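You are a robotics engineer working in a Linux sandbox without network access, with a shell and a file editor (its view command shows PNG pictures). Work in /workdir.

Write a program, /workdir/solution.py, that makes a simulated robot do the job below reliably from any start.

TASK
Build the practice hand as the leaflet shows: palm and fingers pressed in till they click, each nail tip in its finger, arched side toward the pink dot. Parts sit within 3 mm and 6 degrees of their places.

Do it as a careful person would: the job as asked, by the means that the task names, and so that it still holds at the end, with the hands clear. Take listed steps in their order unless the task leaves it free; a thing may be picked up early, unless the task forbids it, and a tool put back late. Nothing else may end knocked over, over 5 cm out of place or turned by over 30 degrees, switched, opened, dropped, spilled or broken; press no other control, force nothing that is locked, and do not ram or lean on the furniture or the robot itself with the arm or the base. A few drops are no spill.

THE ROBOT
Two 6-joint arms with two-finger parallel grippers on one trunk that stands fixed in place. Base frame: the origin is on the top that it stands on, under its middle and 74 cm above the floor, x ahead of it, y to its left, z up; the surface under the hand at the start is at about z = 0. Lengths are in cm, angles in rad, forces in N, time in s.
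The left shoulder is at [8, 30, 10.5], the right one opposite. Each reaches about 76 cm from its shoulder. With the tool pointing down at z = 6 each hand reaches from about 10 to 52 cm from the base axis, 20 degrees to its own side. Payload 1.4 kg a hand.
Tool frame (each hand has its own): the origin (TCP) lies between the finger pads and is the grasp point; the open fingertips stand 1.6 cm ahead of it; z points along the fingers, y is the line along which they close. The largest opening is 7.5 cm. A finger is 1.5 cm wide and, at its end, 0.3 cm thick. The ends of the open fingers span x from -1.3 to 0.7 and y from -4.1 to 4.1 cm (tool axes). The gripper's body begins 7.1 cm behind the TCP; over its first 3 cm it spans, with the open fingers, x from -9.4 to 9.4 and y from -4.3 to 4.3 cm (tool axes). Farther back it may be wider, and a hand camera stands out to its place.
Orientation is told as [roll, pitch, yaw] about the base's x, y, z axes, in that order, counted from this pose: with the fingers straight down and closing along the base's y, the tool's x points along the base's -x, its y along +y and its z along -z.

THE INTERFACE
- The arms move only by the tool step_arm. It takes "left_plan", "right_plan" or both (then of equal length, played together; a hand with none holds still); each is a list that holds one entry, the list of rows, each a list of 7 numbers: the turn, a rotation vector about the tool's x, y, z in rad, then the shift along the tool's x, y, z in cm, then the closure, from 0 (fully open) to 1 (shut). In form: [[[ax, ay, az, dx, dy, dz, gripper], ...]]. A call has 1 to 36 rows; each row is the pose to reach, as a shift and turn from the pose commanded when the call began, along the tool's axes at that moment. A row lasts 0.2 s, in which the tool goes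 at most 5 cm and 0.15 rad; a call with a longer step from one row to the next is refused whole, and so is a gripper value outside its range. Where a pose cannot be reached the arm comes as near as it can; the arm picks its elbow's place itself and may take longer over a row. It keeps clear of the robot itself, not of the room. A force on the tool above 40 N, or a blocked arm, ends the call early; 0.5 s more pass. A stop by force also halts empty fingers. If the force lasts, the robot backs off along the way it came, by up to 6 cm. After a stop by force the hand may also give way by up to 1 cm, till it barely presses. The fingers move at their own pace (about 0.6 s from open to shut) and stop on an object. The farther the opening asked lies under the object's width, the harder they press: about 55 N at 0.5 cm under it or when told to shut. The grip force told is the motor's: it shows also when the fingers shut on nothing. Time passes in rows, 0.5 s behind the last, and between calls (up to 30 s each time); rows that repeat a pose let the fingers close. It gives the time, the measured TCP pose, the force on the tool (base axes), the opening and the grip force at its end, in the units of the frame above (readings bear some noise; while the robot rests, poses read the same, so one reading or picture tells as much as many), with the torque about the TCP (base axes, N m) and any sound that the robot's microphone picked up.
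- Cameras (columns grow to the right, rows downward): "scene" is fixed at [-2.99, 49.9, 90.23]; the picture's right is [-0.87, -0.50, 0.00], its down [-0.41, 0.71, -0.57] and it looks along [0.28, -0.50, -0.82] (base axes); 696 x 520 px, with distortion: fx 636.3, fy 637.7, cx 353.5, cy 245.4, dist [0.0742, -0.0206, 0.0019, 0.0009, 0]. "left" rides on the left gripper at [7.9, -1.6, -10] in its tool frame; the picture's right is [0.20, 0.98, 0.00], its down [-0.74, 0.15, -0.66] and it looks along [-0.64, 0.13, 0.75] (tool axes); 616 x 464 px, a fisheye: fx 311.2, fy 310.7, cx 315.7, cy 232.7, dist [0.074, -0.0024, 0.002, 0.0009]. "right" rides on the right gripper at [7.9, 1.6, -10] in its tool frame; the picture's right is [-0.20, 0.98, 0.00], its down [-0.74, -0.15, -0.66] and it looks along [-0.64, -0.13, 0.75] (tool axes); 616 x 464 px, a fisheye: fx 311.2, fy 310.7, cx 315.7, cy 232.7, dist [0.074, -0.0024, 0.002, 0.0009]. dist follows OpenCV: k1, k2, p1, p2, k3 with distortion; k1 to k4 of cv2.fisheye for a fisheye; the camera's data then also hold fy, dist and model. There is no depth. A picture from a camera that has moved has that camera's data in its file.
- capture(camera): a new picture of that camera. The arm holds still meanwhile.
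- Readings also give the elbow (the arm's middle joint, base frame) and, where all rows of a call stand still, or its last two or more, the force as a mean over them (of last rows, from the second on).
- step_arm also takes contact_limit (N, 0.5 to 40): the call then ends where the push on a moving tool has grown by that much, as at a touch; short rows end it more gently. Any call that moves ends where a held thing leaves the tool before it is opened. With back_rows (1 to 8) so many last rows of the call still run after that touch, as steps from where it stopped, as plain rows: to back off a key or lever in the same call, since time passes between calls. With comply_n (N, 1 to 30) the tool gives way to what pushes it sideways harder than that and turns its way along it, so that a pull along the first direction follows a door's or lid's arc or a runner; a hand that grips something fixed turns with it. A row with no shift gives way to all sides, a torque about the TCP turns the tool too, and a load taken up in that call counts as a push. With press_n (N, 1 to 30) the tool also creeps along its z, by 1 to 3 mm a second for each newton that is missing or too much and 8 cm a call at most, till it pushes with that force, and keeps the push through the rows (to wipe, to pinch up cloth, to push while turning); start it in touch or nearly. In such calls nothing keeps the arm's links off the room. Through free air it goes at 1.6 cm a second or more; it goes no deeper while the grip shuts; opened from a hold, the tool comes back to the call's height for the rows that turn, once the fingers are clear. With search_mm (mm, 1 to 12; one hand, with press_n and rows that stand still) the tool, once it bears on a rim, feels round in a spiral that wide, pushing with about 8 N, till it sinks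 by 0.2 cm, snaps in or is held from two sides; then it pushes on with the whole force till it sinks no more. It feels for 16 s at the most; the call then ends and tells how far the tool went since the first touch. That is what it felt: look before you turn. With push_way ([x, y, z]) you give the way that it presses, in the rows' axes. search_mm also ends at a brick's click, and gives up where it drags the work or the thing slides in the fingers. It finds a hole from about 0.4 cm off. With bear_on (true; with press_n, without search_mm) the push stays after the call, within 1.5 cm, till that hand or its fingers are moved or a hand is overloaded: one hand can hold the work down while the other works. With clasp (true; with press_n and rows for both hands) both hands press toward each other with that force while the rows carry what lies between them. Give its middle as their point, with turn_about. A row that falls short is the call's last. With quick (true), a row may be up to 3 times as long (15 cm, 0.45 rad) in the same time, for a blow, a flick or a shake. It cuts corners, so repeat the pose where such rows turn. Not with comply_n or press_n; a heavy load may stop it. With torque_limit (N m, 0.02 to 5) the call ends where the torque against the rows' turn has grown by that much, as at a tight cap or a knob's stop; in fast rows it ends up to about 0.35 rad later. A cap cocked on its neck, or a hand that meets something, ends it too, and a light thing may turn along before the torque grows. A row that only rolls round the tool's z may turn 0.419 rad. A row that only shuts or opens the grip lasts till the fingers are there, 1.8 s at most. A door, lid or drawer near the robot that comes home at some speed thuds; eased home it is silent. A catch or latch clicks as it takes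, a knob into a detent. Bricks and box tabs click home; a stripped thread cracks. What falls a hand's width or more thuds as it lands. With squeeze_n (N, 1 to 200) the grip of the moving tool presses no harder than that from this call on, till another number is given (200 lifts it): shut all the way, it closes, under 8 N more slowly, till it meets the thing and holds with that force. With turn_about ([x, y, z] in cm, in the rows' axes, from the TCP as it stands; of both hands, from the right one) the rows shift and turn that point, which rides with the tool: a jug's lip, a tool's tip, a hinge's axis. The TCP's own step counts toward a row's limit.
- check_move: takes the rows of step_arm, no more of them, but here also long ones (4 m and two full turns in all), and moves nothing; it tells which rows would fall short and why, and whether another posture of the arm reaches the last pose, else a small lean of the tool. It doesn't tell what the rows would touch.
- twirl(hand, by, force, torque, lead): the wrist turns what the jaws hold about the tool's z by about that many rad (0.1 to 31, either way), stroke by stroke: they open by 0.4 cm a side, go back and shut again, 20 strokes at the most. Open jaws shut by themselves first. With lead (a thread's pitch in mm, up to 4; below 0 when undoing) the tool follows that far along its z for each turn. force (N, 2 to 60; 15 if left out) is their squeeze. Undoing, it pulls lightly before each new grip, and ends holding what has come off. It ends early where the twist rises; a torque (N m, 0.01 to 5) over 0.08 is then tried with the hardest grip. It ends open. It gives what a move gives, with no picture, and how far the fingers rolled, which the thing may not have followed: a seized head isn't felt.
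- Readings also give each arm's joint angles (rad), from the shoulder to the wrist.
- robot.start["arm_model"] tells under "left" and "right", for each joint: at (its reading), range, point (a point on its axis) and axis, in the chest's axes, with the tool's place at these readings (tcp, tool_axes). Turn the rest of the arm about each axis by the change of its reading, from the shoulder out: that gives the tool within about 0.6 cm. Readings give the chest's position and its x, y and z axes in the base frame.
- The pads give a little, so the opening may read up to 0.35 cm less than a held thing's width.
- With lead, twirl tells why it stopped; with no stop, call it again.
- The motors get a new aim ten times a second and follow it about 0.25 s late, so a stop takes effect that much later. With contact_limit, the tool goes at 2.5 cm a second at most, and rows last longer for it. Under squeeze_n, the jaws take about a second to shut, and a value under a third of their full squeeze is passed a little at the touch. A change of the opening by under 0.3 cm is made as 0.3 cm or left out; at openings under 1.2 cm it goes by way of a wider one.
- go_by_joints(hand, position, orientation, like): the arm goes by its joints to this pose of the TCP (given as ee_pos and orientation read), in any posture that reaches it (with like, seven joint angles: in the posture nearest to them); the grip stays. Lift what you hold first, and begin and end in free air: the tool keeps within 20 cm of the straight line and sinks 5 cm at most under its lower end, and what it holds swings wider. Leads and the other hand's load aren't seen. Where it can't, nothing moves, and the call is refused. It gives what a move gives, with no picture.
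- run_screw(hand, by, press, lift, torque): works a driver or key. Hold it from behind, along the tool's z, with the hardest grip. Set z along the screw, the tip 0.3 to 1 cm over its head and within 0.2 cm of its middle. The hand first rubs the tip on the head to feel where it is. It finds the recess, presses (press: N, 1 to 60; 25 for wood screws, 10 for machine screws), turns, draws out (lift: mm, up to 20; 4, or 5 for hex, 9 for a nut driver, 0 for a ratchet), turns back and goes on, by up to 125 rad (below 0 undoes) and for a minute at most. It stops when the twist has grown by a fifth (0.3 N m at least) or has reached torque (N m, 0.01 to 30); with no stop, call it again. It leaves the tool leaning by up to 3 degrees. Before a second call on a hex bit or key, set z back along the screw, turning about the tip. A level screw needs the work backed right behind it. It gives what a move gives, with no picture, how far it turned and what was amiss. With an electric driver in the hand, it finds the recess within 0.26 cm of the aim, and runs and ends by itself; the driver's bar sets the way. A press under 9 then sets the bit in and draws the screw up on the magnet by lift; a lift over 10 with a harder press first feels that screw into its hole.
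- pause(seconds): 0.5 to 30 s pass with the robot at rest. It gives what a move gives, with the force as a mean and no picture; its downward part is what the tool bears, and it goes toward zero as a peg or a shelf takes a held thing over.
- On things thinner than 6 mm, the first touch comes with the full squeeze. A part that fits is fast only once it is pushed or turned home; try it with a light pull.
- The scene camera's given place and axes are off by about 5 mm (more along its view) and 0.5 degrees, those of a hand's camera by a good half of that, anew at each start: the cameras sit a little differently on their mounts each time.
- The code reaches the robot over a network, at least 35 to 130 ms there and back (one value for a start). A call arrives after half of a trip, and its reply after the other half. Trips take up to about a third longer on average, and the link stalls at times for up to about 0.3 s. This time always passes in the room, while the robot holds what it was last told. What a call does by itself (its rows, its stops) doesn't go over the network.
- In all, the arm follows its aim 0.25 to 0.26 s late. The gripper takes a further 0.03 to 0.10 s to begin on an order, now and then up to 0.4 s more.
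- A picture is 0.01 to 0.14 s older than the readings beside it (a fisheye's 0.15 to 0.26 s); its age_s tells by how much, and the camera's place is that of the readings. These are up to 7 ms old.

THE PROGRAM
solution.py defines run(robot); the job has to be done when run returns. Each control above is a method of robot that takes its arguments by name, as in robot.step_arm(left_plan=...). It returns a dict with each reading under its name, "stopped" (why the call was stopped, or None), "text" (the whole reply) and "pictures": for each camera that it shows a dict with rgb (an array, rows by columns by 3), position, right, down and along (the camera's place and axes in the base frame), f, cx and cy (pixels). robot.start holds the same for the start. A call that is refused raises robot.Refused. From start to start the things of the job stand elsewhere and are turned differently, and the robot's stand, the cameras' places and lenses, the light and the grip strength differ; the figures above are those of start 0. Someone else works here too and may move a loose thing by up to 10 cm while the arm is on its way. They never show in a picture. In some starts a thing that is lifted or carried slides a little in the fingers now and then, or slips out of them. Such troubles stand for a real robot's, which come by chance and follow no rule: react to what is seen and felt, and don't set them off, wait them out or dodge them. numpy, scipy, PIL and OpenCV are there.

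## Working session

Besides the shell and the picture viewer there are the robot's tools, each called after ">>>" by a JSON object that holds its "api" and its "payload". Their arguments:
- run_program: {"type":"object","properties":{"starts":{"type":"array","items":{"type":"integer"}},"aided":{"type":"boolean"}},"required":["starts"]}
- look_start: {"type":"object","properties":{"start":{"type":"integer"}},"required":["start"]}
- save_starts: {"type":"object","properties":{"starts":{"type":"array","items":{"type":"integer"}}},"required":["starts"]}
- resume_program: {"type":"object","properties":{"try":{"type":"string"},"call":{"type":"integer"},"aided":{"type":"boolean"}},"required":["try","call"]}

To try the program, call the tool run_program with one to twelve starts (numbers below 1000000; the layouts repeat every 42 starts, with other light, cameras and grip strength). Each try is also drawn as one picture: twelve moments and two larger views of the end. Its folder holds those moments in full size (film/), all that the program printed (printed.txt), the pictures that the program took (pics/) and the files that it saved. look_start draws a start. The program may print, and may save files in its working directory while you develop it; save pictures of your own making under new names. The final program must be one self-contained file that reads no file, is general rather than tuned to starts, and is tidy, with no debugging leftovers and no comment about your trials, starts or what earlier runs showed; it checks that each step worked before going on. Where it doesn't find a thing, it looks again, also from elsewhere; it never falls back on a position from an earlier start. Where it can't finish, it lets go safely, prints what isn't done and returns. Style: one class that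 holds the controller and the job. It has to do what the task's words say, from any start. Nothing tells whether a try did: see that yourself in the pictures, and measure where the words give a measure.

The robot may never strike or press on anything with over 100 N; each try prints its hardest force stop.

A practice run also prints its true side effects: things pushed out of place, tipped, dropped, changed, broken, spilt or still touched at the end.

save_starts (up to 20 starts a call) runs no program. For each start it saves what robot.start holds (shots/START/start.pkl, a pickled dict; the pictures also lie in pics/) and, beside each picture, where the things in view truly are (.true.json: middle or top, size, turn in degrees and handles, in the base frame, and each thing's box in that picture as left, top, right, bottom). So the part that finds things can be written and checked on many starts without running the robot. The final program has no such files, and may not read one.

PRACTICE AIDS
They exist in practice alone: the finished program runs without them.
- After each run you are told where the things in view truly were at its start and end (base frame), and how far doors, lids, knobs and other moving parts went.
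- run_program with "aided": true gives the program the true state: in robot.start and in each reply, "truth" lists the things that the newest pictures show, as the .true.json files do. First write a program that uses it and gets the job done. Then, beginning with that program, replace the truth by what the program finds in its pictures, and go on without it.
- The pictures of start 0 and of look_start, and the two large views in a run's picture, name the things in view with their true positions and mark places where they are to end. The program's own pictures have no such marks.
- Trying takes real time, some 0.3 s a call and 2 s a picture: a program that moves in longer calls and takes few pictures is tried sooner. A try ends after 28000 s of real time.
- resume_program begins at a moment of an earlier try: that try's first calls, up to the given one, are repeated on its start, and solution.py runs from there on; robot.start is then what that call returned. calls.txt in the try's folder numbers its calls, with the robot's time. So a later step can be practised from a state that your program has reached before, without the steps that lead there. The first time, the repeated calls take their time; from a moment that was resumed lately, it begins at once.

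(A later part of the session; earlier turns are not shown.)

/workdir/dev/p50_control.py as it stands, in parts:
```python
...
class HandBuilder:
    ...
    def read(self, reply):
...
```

```bash
cd /workdir/dev; grep -h "^RES red" ../runs/051_*/log.txt | grep -v True | cut -c5-62 | paste - - | head -24; cat > rs3.py <<'E'
import glob,re,collections,numpy as np
np.set_printoptions(precision=2,suppress=True)
D=collections.defaultdict(list)
for f in sorted(glob.glob('/workdir/runs/051_*/log.txt')):
    L=open(f).read().splitlines(); P=[]
    for l in L:
        if l.strip().startswith('peck'):
            v=[float(x) for x in re.findall(r'-?\d+\.\d',l)]; P.append(v)
        if l.startswith('RES') and '[' in l:
            p=l.split(); z=float(l[l.rindex('[')+1:-1].split()[2])
            if z<-.5 and len(P)>=2: D[p[1],p[5]].append(P[-2]+P[-1])
            P=[]
for k in sorted(D):
    A=np.array(D[k]); print(k,len(A),'aloft miss',A[:,:3].mean(0),A[:,:3].std(0),'off',A[:,6:9].mean(0),A[:,6:9].std(0),'| off',A[:,18:24].mean(0),A[:,18:24].std(0))
E
python rs3.py; for r in 265 267 275 281; do grep -B9 "slipped" ../runs/051_start$r/log.txt | grep -v "look\|^RES" | head -5 | cut -c1-150; echo; done
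```

```text
red D dy 0.5 False ( -0.4  -1.1   0.0|-6.3  0.1 -0.6) [ 0.	red B dy 0.6 False (  0.2  -1.1  -0.1|-8.0 -0.2  0.2) [-0.
red D dy 0.6 False (  0.1   5.4  -1.2| 0.6  0.7  0.3) [-0.	red A dy -0.5 False ( -0.0   0.1  -0.3|-1.0  0.5 -0.6) [-0
red D dy 0.3 False (  0.0   0.6  -2.0|-0.3  0.2 -0.0) [-0.	red C dy 0.3 False (  0.4  -1.0   0.5|-3.0  0.6  0.3) [-0.
red A dy 0.3 False (  0.3   0.2  -1.1| 1.3  0.3  0.2) [-0.	red B dy 0.3 False (  0.0  -0.4  -1.0| 1.1  0.1 -0.5) [-0.
red D dy -0.1 False ( -0.3  -7.7  -0.3|-16.3  2.6  1.0) [ 	red B dy -0.1 TROUBLE the red nail slipped out of the left
red B dy -0.6 False ( -1.7  -1.4   0.0|-7.6  1.5 -2.9) [-0	red A dy 0.4 False (  0.2  -0.8   0.1|-4.9 -0.5 -3.1) [-0.
red D dy 0.4 TROUBLE the red nail slipped out of the left 	red A dy -0.4 False ( -0.2  -0.3   0.0|-2.5 -0.4  0.3) [-0
red D dy 0.3 False ( -0.4   0.1  -3.0|-0.8 -0.0 -0.4) [-0.	red A dy 0.3 False (  0.3   0.0  -1.7|-1.0 -0.2 -0.2) [-0.
red C dy 0.3 False (  2.0   0.0   0.0|-1.7 -0.3 -0.1) [ 0.	red C dy -0.4 False ( -0.4  -1.4   0.2|-7.7  0.2 -1.5) [ 0
red D dy -0.4 False (  0.6  -0.3  -2.2|-2.8 -1.0 -0.8) [ 0	red C dy -0.4 False ( -0.2  -0.2  -0.1|-2.6  0.3 -0.1) [ 0
red B dy -0.4 False (  0.4   0.2  -1.7|-0.2 -0.3 -0.3) [ 0	red D dy -0.4 False (  0.2  -0.1  -2.1|-1.5 -0.7 -0.9) [-0
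red D dy 0.2 False ( -0.6  -1.0   0.1|-6.3  0.6 -2.7) [-0.	red A dy 0.2 TROUBLE the red nail slipped out of the left 
red A dy 0.6 False ( -1.0  -0.4   0.1| 0.7 -0.2 -0.6) [ 0.	red D dy 0.5 False (  0.4   0.1  -2.8|-1.1 -0.5 -0.2) [-0.
red B dy 0.3 False ( -1.2  -0.5   0.2|-3.8  0.9  0.3) [-0.	red D dy -0.2 False ( -0.9  -1.0   0.2|-4.9  0.4 -1.1) [ 0
red D dy 0.5 False ( -0.9  -1.8   0.1|-8.6  0.8 -0.5) [ 0.	red C dy 0.5 False ( -0.6  -0.3  -0.2|-2.5 -0.0 -0.5) [ 0.
red A dy 0.5 False ( -1.2  -0.2  -0.4|-2.4 -0.4 -0.6) [ 0.	red B dy 0.5 False ( -0.5  -0.5  -0.4|-2.5  0.2 -0.3) [ 0.
red B dy 0.1 False ( -0.5  -0.9  -0.0|-5.5  0.9 -0.3) [-0.	
('blue', 'True') 12 aloft miss [0.49 0.24 1.05] [0.34 0.41 0.27] off [ 0.48 -1.98  5.43] [0.34 0.52 0.28] | off [ 0.15  0.07 -7.04 -1.13  0.07  0.22] [0.35 0.25 0.46 1.   0.2  0.29]
('purple', 'False') 7 aloft miss [ 0.2   0.16 -0.67] [0.28 0.75 0.55] off [ 0.27 -2.36  3.36] [0.35 0.84 0.45] | off [-0.04 -0.04 -1.16 -1.66 -0.11 -0.41] [0.23 0.52 1.   1.96 0.16 0.37]
('purple', 'True') 70 aloft miss [ 0.28  0.4  -0.74] [0.6  0.49 0.8 ] off [ 0.3  -1.94  3.45] [0.64 0.67 0.87] | off [-0.2   0.1  -7.16 -0.65  0.07 -0.07] [0.31 0.24 0.93 0.44 0.22 0.32]
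('red', 'False') 30 aloft miss [ 0.31  0.43 -0.27] [0.54 0.55 0.92] off [ 0.38 -2.12  3.84] [0.57 0.66 0.97] | off [-0.2  -0.52 -0.64 -3.4   0.21 -0.54] [0.69 1.79 0.97 3.68 0.7  0.92]
('red', 'True') 61 aloft miss [ 0.45  0.52 -0.33] [0.7  0.57 0.82] off [ 0.5  -1.82  3.77] [0.69 0.64 0.88] | off [-0.08  0.02 -6.18 -0.84 -0.06 -0.14] [0.35 0.23 0.93 0.55 0.25 0.29]
('teal', 'False') 1 aloft miss [ 1.8 -0.9 -1.7] [0. 0. 0.] off [ 1.7 -3.2  2.2] [0. 0. 0.] | off [-2.5 -0.6  0.1 -3.9 -0.4  0.1] [0. 0. 0. 0. 0. 0.]
('teal', 'True') 11 aloft miss [ 0.25  0.25 -1.85] [0.47 0.32 0.7 ] off [ 0.42 -2.15  2.25] [0.49 0.41 0.7 ] | off [-0.03 -0.09 -7.13 -0.93  0.25 -0.2 ] [0.35 0.19 1.23 0.36 0.2  0.27]
('yellow', 'False') 5 aloft miss [ 0.3   0.68 -0.44] [0.73 0.25 0.64] off [ 0.1  -1.8   3.76] [0.8  0.36 0.52] | off [-0.5  -0.16 -1.56 -1.58 -0.22 -0.4 ] [0.14 0.25 0.86 0.99 0.5  0.5 ]
('yellow', 'True') 87 aloft miss [ 0.11  0.27 -0.77] [0.63 0.57 0.77] off [ 0.14 -2.01  3.46] [0.63 0.78 0.77] | off [-0.12 -0.01 -7.37 -0.89  0.   -0.04] [0.33 0.24 0.94 0.48 0.25 0.57]
   peck 0 miss (  0.3  -0.0  -0.3|-0.3  0.0  0.0) off (  0.1  -3.0   4.0|-0.0  0.1 -0.7)
   peck 1 miss ( -0.5  -0.8   3.8|-0.1 -0.1 -0.3) off ( -0.3  -7.7  -0.3|-16.3  2.6  1.0)
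   peck 0 miss (  0.2   0.9   1.0| 0.0 -0.1 -0.2) off (  0.2  -1.7   5.0|-1.2 -0.5 -1.0)
      ! 738 step_arm stopped in row 17 (left hand): the held thing left the tool; the commanded pose is now the measured one {'heard': 'thud', 'stoppe
red nail: the red nail slipped out of the left hand

   peck 0 miss (  0.4   0.8  -0.5|-0.0 -0.2 -0.0) off (  0.5  -1.9   3.1|-0.5 -0.6 -0.4)
   peck 1 miss (  0.0   0.6   6.2| 1.0 -0.4  0.2) off (  0.2  -0.8   0.1|-4.9 -0.5 -3.1)
   peck 0 miss (  1.3  -0.2  -1.5|-0.2  0.1 -0.0) off (  0.6  -2.5   2.7|-0.3  0.1  0.3)
      ! 625 step_arm stopped in row 6 (left hand): the held thing left the tool; the commanded pose is now the measured one {'heard': 'thud', 'stopped
red nail: the red nail slipped out of the left hand

   peck 0 miss (  1.0  -0.1   0.9| 0.0 -0.3 -0.3) off (  0.7  -3.0   4.9|-0.6 -0.7 -0.5)
   peck 1 miss ( -0.9  -0.3   2.7| 0.2  0.1 -0.2) off (  0.1   0.2  -4.4|-0.6 -0.1 -1.1)
   peck 0 miss (  0.0   0.7   2.4| 0.3  0.2 -0.2) off ( -0.5  -1.5   6.6| 0.5  0.2 -0.7)
      ! 663 step_arm stopped in row 16 (left hand): the held thing left the tool; the commanded pose is now the measured one {'stopped in row 16 (left
red nail: the red nail slipped out of the left hand

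   peck 0 miss (  0.8  -0.2  -1.4|-0.3  0.1 -0.3) off (  0.5  -2.6   2.8|-0.7  0.5 -0.7)
   peck 1 miss ( -0.7  -1.1  -1.3|-0.6  0.4 -0.2) off ( -0.6  -0.3  -8.0|-1.2  0.4 -0.4)
   peck 0 miss ( -0.0   0.0  -1.8|-0.3  0.1  0.1) off ( -0.2  -2.8   2.3|-1.0  0.5 -1.0)
      ! 892 step_arm stopped in row 17 (left hand): the held thing left the tool; the commanded pose is now the measured one {'heard': 'thud', 'stoppe
yellow nail: the yellow nail slipped out of the left hand
```

```bash
cd /workdir/dev; wc -l p*.py; cat p25_parts.py
```

```text
   231 p10_geometry.py
    86 p20_shapes.py
   153 p22_space.py
   198 p25_parts.py
   204 p30_vision.py
    70 p35_search.py
   456 p50_control.py
   202 p55_look.py
   269 p57_find.py
   226 p60_plan.py
   390 p70_hands.py
    96 p80_job.py
    13 pk.py
    17 provoke.py
    20 ps.py
  2631 total


# ---------------------------------------------------------------- the parts
# A part's frame is the one it has in the built hand: z up from where it bears on the part below, -y
# toward the pink dot, the thumb at -x.

X, Y, Z = np.eye(3)
JAW_CORNERS = np.array([[0.69, 0, 1.46], [-0.59, 0, 1.46], [-2.93, 0, -1.19]])
DISC_TOP, POST_TOP, PEG, NAIL_BED, SLOT_Y, SLOT_DEPTH = 1.38, 7.5, 1.2, 1.4, -0.315, 0.9
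HOVER = 0.5
NAIL_TONES = {"yellow": YELLOW, "teal": TEAL, "red": RED, "blue": BLUE, "purple": PURPLE}


def grips(point, down, closings, tilts, width, play, pad=0.85, reach=None, cost=0.0, squeeze=200, flat=False):
    """Ways to hold a part.

    The jaws come along `down`, tilted about their closing line, and take the point `pad` ahead of the
    TCP. With `reach`, they go just that far beyond the point. They are opened by `play` more than `width`.
    For a `flat` thing their tips are set on what it lies on.
    """
    found, middle = [], np.array([0.05, 0, pad])
    for closing in closings:
        for tilt in np.radians(tilts):
            R = np.c_[np.cross(closing, down), closing, down] @ ry(tilt)
            ahead = ((JAW_CORNERS - middle) @ R.T @ down).max()
            if reach is None or ahead < 1.35:
                at = point - R @ middle + (0 if reach is None else reach - ahead) * down
                found.append(SimpleNamespace(T=pose(R, at), width=width, opening=min(width + play, FULL_OPENING),
                                             point=np.array(point, float), cost=cost, squeeze=squeeze, flat=flat))
    return found


def pushes(face, edges, yaws):
    """Ways to bring shut jaws just over the origin of `face`, with a level edge of theirs that runs about along its y."""
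    found = []
    for yaw in np.radians(yaws):
        for R, contact in edges:
            R = rz(yaw) @ DOWN @ R
            found.append(SimpleNamespace(T=face @ pose(R, HOVER * Z - R @ contact), width=0.0, opening=0.0,
                                         face=face, cost=3 * np.cos(yaw) ** 2, flat=False))
    return found


def tip_edges(most):
    return [(rx(tilt), (0.05, 0.27 * np.sign(tilt), 1.46)) for tilt in np.radians(range(-most, most + 1, 10))]


def kind(mesh, prisms, tone=GREY, holds=(), rests=(np.eye(4),), turns=(np.eye(4),), top=(0, 0, 0)):
    """A shape with the ways to hold it, the ways it can lie on the table and the turns that leave it alike."""
    on_top = holds and pushes(shift(*top), tip_edges(50) + [(ry(0.848), (-1.2, 0, 0.77))], range(0, 360, 15))
    return SimpleNamespace(mesh=mesh, prisms=prisms, balls=filled(prisms), tone=tone, holds=holds, rests=rests,
                           turns=turns, pushes=on_top, tamps=(), slot=None, rolls=False)


def stand_kind():
    disc = loft([oval(r, r, z, count=64) for r, z in ((6.2, 0), (6.2, 1.2), (6.05, 1.35))], GREY, np.pi)
    post = loft([rect(0.8, 0.5, 1.2), rect(0.8, 0.5, POST_TOP - 0.2), rect(0.6, 0.3, POST_TOP)], GREY, np.pi)
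    return kind(join(disc, post, patch(oval(0.82, 0.82, 1.37, 0, -4.42), PINK)),
                [prism((6.2, 6.2, 0.68), (0, 0, 0.68), 6.2), prism((0.8, 0.5, 3.1), (0, 0, 4.4))])


def leaflet_kind():
    lean = rx(-0.47)
    return kind(moved(loft([rect(21, 0.1, 0), rect(21, 0.1, 29.7)], GREY), pose(lean)),
                [prism((21, 2, 14), lean @ [0, 1.8, 16], 0, lean), prism((21, 2, 2), (0, 2, 2)),
                 prism((21, 4, 12), (0, 16, 12))])


def rack_kind(a, b, top, hole, places):
    holes = [patch(rect(*hole, top + 0.01, x), WOOD) for x in places]
    return kind(join(loft([rounded(a, b, 0.4, 0), rounded(a, b, 0.4, top)], WOOD), *holes),
                [prism((a, b, top / 2), (0, 0, top / 2), 0.4)], WOOD)


def ring_kind(a, b, height, tone):
    mesh = join(loft([oval(a, b, 0, count=40), oval(a, b, height, count=40)], tone),
                patch(rect(0.84, 0.54, height + 0.01), tone), patch(rect(0.84, 0.54, -0.01), tone, False))
    over = pose(rx(np.pi), (0, 0, height))
    holds = grips(0.3 * height * Z, -Z, (Y, -Y), range(-45, 46, 15), 2 * b, 2.0, reach=0.08)
    holds += grips(0.3 * height * Z, -Z, (X, -X), range(-45, 46, 15), 2 * a, 2.0, reach=0.08, cost=0.8)
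    holds += [SimpleNamespace(**dict(vars(hold), T=over @ hold.T, point=app(over, hold.point))) for hold in holds]
    rests = [np.eye(4)]
    if height > 2:
        rests.append(pose(rx(np.pi / 2), (0, 0, b)))
        for side in (Y, -Y):
            holds += grips(height / 2 * Z + 1.2 * side, -side, (Z, -Z), (-30, 0, 30), height, 2.0, cost=1.0)
    return kind(mesh, [prism((a, b, height / 2), (0, 0, height / 2), b)], tone, holds, rests,
                [turned @ pose(rz(yaw)) for turned in (np.eye(4), over) for yaw in (0, np.pi)], (1.9, 0, height))


def palm_kind():
    body = ((0, 2.8, 2, 2), (0.8, 2.99, 1.935, 2.13), (1.8, 3.53, 1.845, 2.4), (3, 3.98, 1.78, 2.62),
            (4.2, 4.29, 1.675, 2.95), (5.5, 4.43, 1.58, 3.2), (6.8, 4.52, 1.465, 3.63), (8, 4.385, 1.105, 4))
    stub = ((0.55, -2.33, 0.6, 0.75), (1.3, -3.26, 1.41, 1.36), (2, -4.315, 1.36, 1.5), (2.7, -5.225, 1.385, 1.4),
            (3.4, -5.66, 1.3, 1.29), (4.2, -6, 1.125, 1.115))
    mesh = join(loft([oval(a, b, z, power=power) for z, a, b, power in body], SKIN),
                loft([oval(a, b, z, x, count=20) for z, x, a, b in stub], SKIN, 1.0),
                *[patch(rect(0.477, 0.374, z + 0.01, x), SKIN) for x, z in ((-6, 4.2), (-3.3, 8), (-1.1, 8), (1.1, 8), (3.3, 8))],
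                patch(rect(0.826, 0.526, -0.01), SKIN, False))
    prisms = [prism((3.2, 1.9, 1), (0, 0, 1), 1.8), prism((4.2, 1.75, 1.5), (0, 0, 3.5), 1.4),
              prism((4.5, 1.5, 1.5), (0, 0, 6.5), 0.9), prism((1, 1.4, 1.6), (-4.5, 0, 2.2), 0.9, ry(-0.9)),
              prism((1.2, 1.2, 0.6), (-5.9, 0, 3.6), 1.2)]
    holds = grips((0, 0, 6.2), -Z, (Y, -Y), range(-60, 61, 15), 3.0, 2.4, pad=0.3)
    holds += grips((0, 0, 1.0), Z, (Y, -Y), range(-45, 46, 15), 3.9, 2.4, pad=0.3, cost=0.5)
    inward, _, across = ry(0.25).T  # lying flat, it is taken between its top and the underside of the thumb's stub
    for tilt in range(-90, 91, 10):
        holds += grips((-4.364, 0, 4.79), inward, (across, -across), [tilt], 6.85, 1.0, 0.4, 0.7, 1.2 * np.cos(np.radians(tilt)))
    rests = [pose(rx(side * 1.655), (0, 0, 2.02)) for side in (1, -1)] + [np.eye(4), pose(rx(np.pi), (0, 0, 8))]
    return kind(mesh, prisms, SKIN, holds, rests, top=(0, 0, 8))


def digit_kind(length, lean=0.0):
    """A finger; the thumb's tip stands `lean` to the side of its peg."""
    ledge = length - NAIL_BED

    def bow(z):
        return lean * np.sin(np.pi / 2 * min(z / (0.8 * ledge), 1))

    levels = ((0, 0.8), (0.017, 0.925), (0.22, 0.868), (0.44, 0.888), (0.555, 0.928), (0.68, 0.876), (0.85, 0.895), (1, 0.875))
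    rings = [oval(r, r, share * ledge, bow(share * ledge), count=24) for share, r in levels]
    for z, r in ((0.01, 0.875), (0.42, 0.885), (0.77, 0.838), (1.09, 0.672), (1.3, 0.415), (1.4, 0.15)):
        rings.append(np.maximum(oval(r, r, ledge + z, lean, count=24), [-9, -0.115, 0]))
    peg = loft([rect(0.33, 0.24, -PEG), rect(0.45, 0.358, 0.13 - PEG), rect(0.45, 0.358, 0)], GREY, np.pi)
    mesh = join(loft(rings, SKIN, 0.95), peg, patch(rect(0.635, 0.19, ledge + 0.02, lean, SLOT_Y), SKIN))
    prisms = [prism((0.45, 0.36, 0.6), (0, 0, -0.6)), prism((0.9, 0.9, 1), (bow(1), 0, 1), 0.9),
              prism((0.9, 0.9, ledge / 2 - 1), (lean, 0, ledge / 2 + 1), 0.9),
              prism((0.7, 0.45, 0.6), (lean, 0.35, ledge + 0.6), 0.4)]
    around = rz(np.radians(range(0, 360, 15)))[:, :, 1]
    holds = []
    for pad, cost in ((0.5, 0.0), (1.0, 0.3)):
        holds += grips((lean, 0, ledge - 0.9), -Z, around, range(-90, 91, 15), 1.8, 1.5, pad, cost=cost)
    bent = ry(np.arctan(bow(1.5) - bow(0.5)))
    holds += grips((bow(1), 0, 1), bent @ Z, around @ bent.T, (-90, -75, -60, -45, 45, 60, 75, 90), 1.8, 1.5, 1.0, cost=0.8)
    for closing, width in ((X, 0.9), (Y, 0.72)):
        holds += grips((0, 0, -0.75), Z, (closing, -closing), range(-90, 46, 15), width, 1.8, 1.05, reach=0.45)
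    rolls = (0.18, np.pi - 0.18, np.pi / 2) if lean else (np.pi,)
    rests = [pose(rx(np.pi / 2 - (0.062 if lean else 0)) @ rz(roll), (0, 0, 0.92)) for roll in rolls]
    digit = kind(mesh, prisms, SKIN, holds, rests, top=(lean, 0.1, length))
    digit.slot, digit.rolls = shift(lean, SLOT_Y, ledge - SLOT_DEPTH), not lean
    return digit


def nail_kind(tone):
    u = np.linspace(-1, 1, 7)
    rings = [np.vstack([np.c_[half * u, arch * u * u - 0.16, z + 0 * u], np.c_[half * u, arch * u * u - 0.14, z + 0 * u][::-1]])
             for z, half, arch in ((0, 0.595, 0.3), (1.6, 0.585, 0.3), (2.3, 0.54, 0.3), (2.9, 0.465, 0.28), (3.52, 0.36, 0.23))]
    holds = []
    for tilts, blind in ((range(-90, 1, 5), 0), (range(10, 61, 5), 3.5)):  # tilted so, the camera sees the nail end on
        holds += grips((0, 0, 3.0), -Z, (Y, -Y), tilts, 0.32, 1.3, reach=0.55, cost=blind, squeeze=15)
        holds += grips((0, 0.1, 2.9), -Z, (X, -X), tilts[::2], 1.0, 0.9, reach=0.55, cost=3.0 + blind, squeeze=8)
    holds += grips((0, 0, 0.5), Z, (Y, -Y), range(-60, 46, 15), 0.32, 1.3, reach=0.55, cost=1.0, squeeze=15)
    for side in (1, -1):  # lying flat, it is taken by its ends, and passed back by way of a hold on its middle
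        holds += grips((0, 0, 1.76), side * Y, (Z, -Z), (-12, 0, 12), 3.52, 1.0, reach=0.08, cost=1.0, squeeze=15, flat=True)
        holds += grips((0, 0, 1.35), side * Y, (X, -X), (-30, -20), 1.2, 0.9, reach=0.35, cost=1.0, squeeze=8)
        holds += grips((0, 0, 1.45), side * X, (Y, -Y), (-30, -20), 0.32, 1.3, reach=0.5, cost=1.0, squeeze=15)
    nail = kind(loft(rings, tone, 1.0), [prism((0.6, 0.16, 1.75), (0, 0, 1.75))], tone, holds,
                [pose(rx(side * np.pi / 2), (0, 0, 0.16)) for side in (1, -1)], top=(0, 0, 3.52))
    nail.prisms = [prism((0.6, 0.35, 1.75), (0, 0, 1.75))]  # too thick to pass between the balls of shut jaws
    nail.tamps = pushes(pose(np.c_[-Z, X, -Y], (0, -0.16, 1.75)), tip_edges(60), np.r_[45:136:15, 225:316:15])
    return nail


MEDIUM = digit_kind(7.1)
KINDS = {"stand": stand_kind(), "leaflet": leaflet_kind(),
         "finger rack": rack_kind(10.8, 2.4, 1.8, (0.52, 0.42), np.arange(-2, 3) * 4.2),
         "tip rack": rack_kind(8.8, 2.0, 1.33, (0.66, 0.22), np.arange(-2, 3) * 3.4),
         "cuff": ring_kind(3.18, 2.38, 1.0, GOLD), "wrist piece": ring_kind(2.82, 2.01, 3.0, SKIN), "palm": palm_kind(),
         "index finger": MEDIUM, "middle finger": digit_kind(8.2), "ring finger": MEDIUM,
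         "thumb": digit_kind(5.6, -1.1), "short finger": digit_kind(5.6),
         **{colour + " nail": nail_kind(tone) for colour, tone in NAIL_TONES.items()}}


def seat(base, T, depth, clicks=False, aside=-Y, lean=0.0):
    """Where a part goes on its base, how far it slides in, and from which side it is brought there.

    Where a wall behind guides it in, its foot is aimed `lean` into that wall.
    """
    return SimpleNamespace(base=base, T=T, depth=depth, clicks=clicks, aside=aside, lean=lean)


def post_seat(z, clicks=False):
    return seat("stand", shift(0, 0, DISC_TOP + z), POST_TOP - DISC_TOP - z, clicks)


# The leaflet's steps; within a step the order is free.
STEPS = [{"cuff": post_seat(0)}, {"wrist piece": post_seat(1)}, {"palm": post_seat(4, True)},
         {name + " finger": seat("palm", shift(x, 0, 8), PEG, True, X)
          for name, x in (("index", -3.3), ("middle", -1.1), ("ring", 1.1))},
         {"thumb": seat("palm", shift(-6, 0, 4.2), PEG, True),
          "short finger": seat("palm", shift(3.3, 0, 8), PEG, True, X)},
         {colour + " nail": seat(digit, KINDS[digit].slot, SLOT_DEPTH, lean=0.12)
          for colour, digit in (("red", "thumb"), ("purple", "index finger"), ("yellow", "middle finger"),
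                                ("teal", "ring finger"), ("blue", "short finger"))}]
SEATS = {name: place for step in STEPS for name, place in step.items()}
RACKED = {**{name + " finger": ("finger rack", shift(x, 0, 1.8)) for name, x in (("index", -4.2), ("ring", 4.2), ("middle", 8.4))},
          **{colour + " nail": ("tip rack", shift(3.4 * (k - 2), 0, 0.42)) for k, colour in enumerate(NAIL_TONES)}}
SUPPORTS = ("stand", "finger rack", "tip rack")
IN_SEAT = [0.04, 0.04, 0.02, 0.02, 0.02, 0.03]
```

```bash
cd /workdir/dev; cat p60_plan.py
```

```text
    # ------------------------------------------------------------ choosing grips

    @staticmethod
    def pushing(arm, q, point, force):
        """How far the aims have to lie beyond the joints for the tool to bear on a point with a force (N)."""
        _, points, axes = chain(arm.name, q)
        return (np.cross(axes, point[..., None, :] - points) * force).sum(-1) / 100 / STIFFNESS

    def compliance(self, arm, q, point):
        """How far the aim has to run ahead for each newton of downward push (cm)."""
        return 100 * (self.pushing(arm, q, point, Z) ** 2 * STIFFNESS).sum(-1)

    def passing_costs(self, arm, tools, holds, ignore, care=0.1):
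        """For each hold: how awkward its row of tool poses is for an arm; infinite if one can't be reached."""
        q = self.joints_for(arm, tools)
        slack, costs = margin(q).min(-1), np.full(len(q), np.inf)
        spans, other = np.array([(hold.opening, hold.width) for hold in holds]), self.other(arm)
        parked = self.arm_balls(other, self.rest_postures(other)[0])[-LINK_BALLS:] + [0, 0, 0, 1.0]
        for span in np.unique(spans[slack > 0.04], axis=0):
            k = np.flatnonzero((slack > 0.04) & (spans == span).all(1))
            gaps = self.room(arm, q[k], ignore, list(set(span)), parked).min(-1)
            costs[k] = np.where(gaps > 0.02, 0.04 / np.maximum(leeway(q[k]).min(-1), 0.016) + care / (abs(gaps) + 0.06), np.inf)
        for T in [T for shunner, T in self.shunned if shunner is arm]:
            apart = inv(T) @ tools
            costs += 1.5 * np.exp(-norm(apart[..., :3, 3]) ** 2 / 25 - 5 * (3 - np.trace(apart[..., :3, :3], 0, -2, -1))).max(-1)
        return costs

    def pick_costs(self, arm, part, holds, T=None):
        tools = (self.where(part) if T is None else T) @ np.array([hold.T for hold in holds])
        tools = np.stack([tools @ shift(0, 0, -4), tools @ shift(0, 0, -1.5), tools, shift(0, 0, 2.5) @ tools], 1)
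        return self.passing_costs(arm, tools, holds, [part]) + [hold.cost for hold in holds]

    def seat_pose(self, part):
        return self.where(self.things[SEATS[part.name].base]) @ SEATS[part.name].T

    def free_side(self, part):
        """The side from which a part is brought to its seat: the front, if a neighbour stands on its own side."""
        place = SEATS[part.name]
        neighbours = [t for t in self.found() if t.parent is self.things[place.base] and t is not part]
        return -Y if any(0 < (t.T - place.T)[:3, 3] @ place.aside < 3 for t in neighbours) else place.aside

    def place_costs(self, arm, part, holds):
        """The cost of seating a part with each hold (rows) in each of its like turns (columns)."""
        place, seat, aside, costs = SEATS[part.name], self.seat_pose(part), self.free_side(part), []
        for turned in part.kind.turns:
            held = turned @ np.array([hold.T for hold in holds])
            way = [1.5 * aside + 2.3 * Z, 0.6 * aside + 1.2 * Z, -0.3 * Y, (0.3 - 2.5 * place.lean) * Y]
            tools = seat @ np.stack([held, held @ shift(0, 0, -1.5), held @ shift(0, 0, -3.5)]
                                    + [shift(*point + place.depth * Z) @ held for point in way], 1)
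            cost = self.passing_costs(arm, tools, holds, [part], 0.25) + 0.8 * np.arccos(np.clip(-held[:, 2, 2], -1, 1)) ** 2
            if place.clicks:
                q = self.joints_for(arm, tools[:, 0])
                cost += self.press_costs(arm, q, seat[:3, 3])
            costs.append(cost)
        return np.transpose(costs)

    def press_costs(self, arm, q, point):
        return (6 * np.maximum(-margin(q + self.pushing(arm, q, point, -30 * Z)), 0)
                + 4 * np.maximum(self.compliance(arm, q, point) - 0.45, 0))

    def push_costs(self, arm, part, pushes):
        tools, face = self.where(part) @ np.array([push.T for push in pushes]), self.where(part) @ pushes[0].face
        costs = 2 * self.press_costs(arm, self.joints_for(arm, tools), face[:3, 3]) if SEATS[part.name].clicks else 0
        tools = np.stack([tools @ shift(0, 0, -4), shift(*1.3 * face[:3, 2]) @ tools, shift(*-HOVER * face[:3, 2]) @ tools], 1)
        return costs + self.passing_costs(arm, tools, pushes, [part], 0.25) + [push.cost for push in pushes]

    def resting_place(self, arm, part, hold, slant):
        """A pose on the table, clear of other things, in which a held part can be let go and is best taken again.

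        With `slant`, the part may stand aslant by about that much, to tip over from there.
        """
        count = 2000
        rests = np.array([rest @ turned for rest in part.kind.rests for turned in part.kind.turns])
        rests = rests[self.rng.integers(len(rests), size=count)] @ pose(rz(self.rng.uniform(-np.pi, np.pi, count) * part.kind.rolls))
        slants = self.rng.normal(0, slant, (count, 3)) * [1, 1, 0]
        places = pose(rz(self.rng.uniform(-np.pi, np.pi, count)) @ rexp(slants), self.rng.uniform([18, -35, 0], [48, 35, 0], (count, 3)))
        places = places @ rests
        places[:, 2, 3] -= app(places, part.kind.mesh.corners)[..., 2].min(1)
        clear = gap_to_prisms(carried(places, part.kind.balls), self.obstacles(arm, [part]), 8.0)
        tools = places @ hold.T
        tools = np.stack([shift(0, 0, 4) @ tools, tools, tools @ shift(0, 0, -4)], 1)
        costs = self.passing_costs(arm, tools, [hold] * count, [part]) + np.where(clear > 2 + 3 * slant, -0.2 * clear, np.inf)
        best = places[self.shortlist(costs + 0.03 * norm(places[:, :3, 3] - OPEN_TABLE) + 3 * norm(slants), 6)]
        return min(best, key=lambda T: 0 if slant else self.choose_pick(part, T).cost, default=None)

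    def choose_pick(self, part, T=None):
        """The arm and the hold to take a part with, if any; it is handed over where no hold does for both ends."""
        holds, choices = part.kind.holds, []
        picks = {hand: self.pick_costs(arm, part, holds, T) for hand, arm in self.arms.items()}
        for hand, arm in self.arms.items():
            k = np.flatnonzero(np.isfinite(picks[hand]))
            if len(k):
                costs = picks[hand][k] + np.minimum(self.place_costs(arm, part, [holds[i] for i in k]).min(1), 100)
                choices.append((costs.min(), arm, holds[k[costs.argmin()]]))
        if choices and min(choice[0] for choice in choices) > HANDOVER_COST + 1.5:
            for hand, arm in self.arms.items():
                passing = self.plan_handover(arm, part, holds, picks[hand])
                if passing:
                    choices.append((passing.cost, arm, passing.given))
        cost, arm, hold = min(choices, key=lambda choice: choice[0], default=(np.inf, None, None))
        return SimpleNamespace(cost=cost, arm=arm, hold=hold)

    def shortlist(self, costs, count):
        order = np.argsort(costs + self.rng.uniform(0, 1, len(costs)))[:count]
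        return order[np.isfinite(costs[order])]

    def pair_costs(self, arm, holds, others):
        """How tight it gets for each hold of an arm (rows) beside each hold of the other arm (columns)."""
        a, b = (np.array([carried(hold.T, gripper_balls(hand, hold.opening, hold.width)) for hold in some])
                for hand, some in ((arm.name, holds), (OTHER[arm.name], others)))
        for balls in (a, b):
            balls[:, -BODY_BALLS:, 3] += 0.5
        gaps = np.array([(cdist(balls[:, :3], b[..., :3].reshape(-1, 3)) - balls[:, 3:]).min(0) for balls in a])
        gaps = (gaps.reshape(len(a), len(b), -1) - b[..., 3]).min(-1)
        return np.where(gaps > 0.45, HANDOVER_COST + 0.5 / np.maximum(gaps - 0.25, 0.2), np.inf)

    def plan_handover(self, giver, part, holds, costs):
        """Two holds that leave each other room, and a place in the air where both arms reach them.

        The taker's hold serves for seating the part, or for passing it to and fro till a hold does.
        """
        taker, takes = self.other(giver), part.kind.holds
        own = np.array([hold.cost for hold in takes])
        onward, back = (self.place_costs(arm, part, takes).min(1) + own for arm in (taker, giver))
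        gives, spare = self.shortlist(costs, 45), self.rng.permutation(len(takes))[:140]
        taken, returned = (np.union1d(self.shortlist(seating, 45), spare) for seating in (onward, back))
        if not len(gives):
            return None
        firsts = costs[gives, None] + self.pair_costs(giver, [holds[i] for i in gives], [takes[j] for j in taken])
        links = self.pair_costs(taker, [takes[j] for j in taken], [takes[k] for k in returned])
        for _ in range(25):
            ahead = onward[taken]
            for _ in range(2):
                via = links + np.minimum(back[returned], own[returned] + (links.T + ahead).min(1))
                ahead = np.minimum(onward[taken], own[taken] + via.min(1))
            i, j = np.unravel_index((firsts + ahead).argmin(), firsts.shape)
            cost, given, take, k = firsts[i, j] + ahead[j], holds[gives[i]], takes[taken[j]], via[j].argmin()
            if not np.isfinite(cost):
                break
            place = self.meeting_place(giver, part, given, take)
            if place is None:
                firsts[i, j] = np.inf
            elif ahead[j] < onward[taken[j]] and self.meeting_place(taker, part, take, takes[returned[k]]) is None:
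                links[j, k] = np.inf
            else:
                return SimpleNamespace(cost=cost, given=given, taken=take, place=place)
            firsts[:, j] += 0.3
        return None

    def meeting_place(self, giver, part, given, taken):
        taker, back = self.other(giver), np.array([np.eye(4), shift(0, 0, -5)])

        def reach(places):
            give, take = (self.joints_for(arm, places[:, None] @ hold.T @ back) for arm, hold in ((giver, given), (taker, taken)))
            return give, take, np.minimum(margin(give), margin(take)).min(1)

        low, high = np.array([[20, -15, 14], [42, 18, 36]])
        places = pose(Rotation.random(3000, self.rng).as_matrix(), self.rng.uniform(low, high, (3000, 3)))
        places = places[np.argsort(-reach(places)[2])[:50]]
        near = places[:, None] @ nudge(self.rng.normal(0, [3, 3, 3, 0.2, 0.2, 0.2], (1500, 6))).reshape(50, 30, 4, 4)
        near[..., :3, 3] = np.clip(near[..., :3, 3], low, high)
        places = np.vstack([places, near[np.arange(50), reach(near.reshape(-1, 4, 4))[2].reshape(50, 30).argmax(1)]])
        give, take, slack = reach(places)
        k = np.flatnonzero(slack > 0.12)
        if not len(k):
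            return None
        a, b = self.arm_balls(giver, give[k, 0])[:, JAW_BALLS:, None], self.arm_balls(taker, take[k, 0])[:, None, -LINK_BALLS:]
        c, d = self.arm_balls(taker, take[k, 0])[:, JAW_BALLS:, None], self.arm_balls(giver, give[k, 0])[:, None, -LINK_BALLS:]
        gaps = np.min([(norm(a[..., :3] - b[..., :3]) - a[..., 3] - b[..., 3]).min((1, 2)),
                       (norm(c[..., :3] - d[..., :3]) - c[..., 3] - d[..., 3]).min((1, 2)),
                       self.room(giver, give[k], [part], None, NOBODY).min(1),
                       self.room(taker, take[k], [part], None, NOBODY).min(1),
                       gap_to_prisms(np.c_[places[k, :3, 3], np.full(len(k), 8.0)][:, None], self.obstacles(giver, [part]))], 0)
        merit = np.where(gaps > 2.5, np.minimum(slack[k], 0.4) - 0.01 * places[k, 2, 3], -np.inf)
        return places[k[merit.argmax()]] if np.isfinite(merit.max()) else None

    def shoves(self, part, count=500):
        """Pushes along the table that keep a part clear of other things: where they touch, their strokes, its poses."""
        T = self.where(part)
        skin = app(T, cloud(part.kind.mesh, part.kind.tone)[::3]) * [1, 1, 0]
        middle, size = skin.mean(0), 0.7 * norm(skin.std(0))
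        heading, aside, length = self.rng.uniform([-np.pi, 0.1, 2.5], [np.pi, 0.9, 9], (count, 3)).T
        along, across = np.moveaxis(skin @ rz(heading), -1, 0)[:2]
        line = across.min(1) + aside * np.ptp(across, axis=1)
        touches = skin[(along + 100 * (abs(across - line[:, None]) > 0.3)).argmin(1)]
        strokes = rz(heading)[:, :, 0] * length[:, None]
        places, yaws, poses = np.tile(middle, (count, 1)), np.zeros(count), []
        for _ in range(8):
            lever, step = (rz(yaws) @ (touches - middle)[..., None])[..., 0], strokes / 8
            slide = (size ** 2 * step + lever * (lever * step).sum(1)[:, None]) / (size ** 2 + norm(lever)[:, None] ** 2)
            places, yaws = places + slide, yaws + np.cross(lever, slide)[:, 2] / size ** 2
            poses.append(pose(rz(yaws), places) @ shift(*-middle) @ T)
        poses = np.stack(poses, 1)
        solids = self.obstacles(self.arms["left"], [part])
        gaps = gap_to_prisms(carried(poses, part.kind.balls), solids)
        least = min(gap_to_prisms(carried(T, part.kind.balls), solids) - 0.1, 1.2)
        merit = np.minimum(gaps[:, -1], 4) - 0.1 * norm(places - OPEN_TABLE) + self.rng.uniform(0, 3, count)
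        k = np.argsort(-merit)
        k = k[(gaps[k].min(1) > least) & (abs(yaws[k]) < 1.3)]
        return touches[k], strokes[k], poses[k]

    def plan_shove(self, part):
        """A push with shut jaws that should leave a part where it can be taken, or nearer to that."""
        T, plans = self.where(part), []
        height = min(0.4 * app(T, part.kind.mesh.corners)[:, 2].max(), 0.6)
        for touch, stroke, poses in zip(*self.shoves(part)):
            lean = np.c_[self.rng.uniform(-height, height, (150, 2)), np.zeros(150)]
            R = rexp(lean) @ rz(self.rng.uniform(-np.pi, np.pi, 150)) @ DOWN
            tools = pose(R, touch + height * Z - R @ [0.05, 0, 1.46])
            tools = tools[gap_to_prisms(carried(shift(*-unit(stroke)) @ tools, gripper_balls("left", 0)),
                                        placed(part.kind.prisms, T)) > 0.1]
            starts, ends = shift(*-1.8 * unit(stroke)) @ tools, shift(*stroke) @ tools
            rows = np.stack([starts @ shift(0, 0, -4), starts, (starts + ends) / 2, ends, shift(0, 0, 4) @ ends], 1)
            holds = [SimpleNamespace(T=inv(T) @ start, opening=0.0, width=0.0, flat=height < 0.25) for start in starts]
            costs = {hand: self.passing_costs(arm, rows, holds, [part]) for hand, arm in self.arms.items()}
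            hand = min(costs, key=lambda hand: costs[hand].min(initial=np.inf))
            if np.isfinite(costs[hand]).any():
                picks = [min(self.pick_costs(arm, part, part.kind.holds, after).min() for arm in self.arms.values())
                         for after in poses[[4, 7]]]
                cost = costs[hand].min() + np.minimum(picks, 8).sum() + 0.3 * norm(poses[-1, :3, 3] - OPEN_TABLE)
                plans.append(SimpleNamespace(cost=cost, arm=self.arms[hand],
                                             hold=holds[costs[hand].argmin()], stroke=stroke + 1.8 * unit(stroke), after=poses[-1]))
            if len(plans) == 20:
                break
        return min(plans, key=lambda plan: plan.cost, default=None)
```

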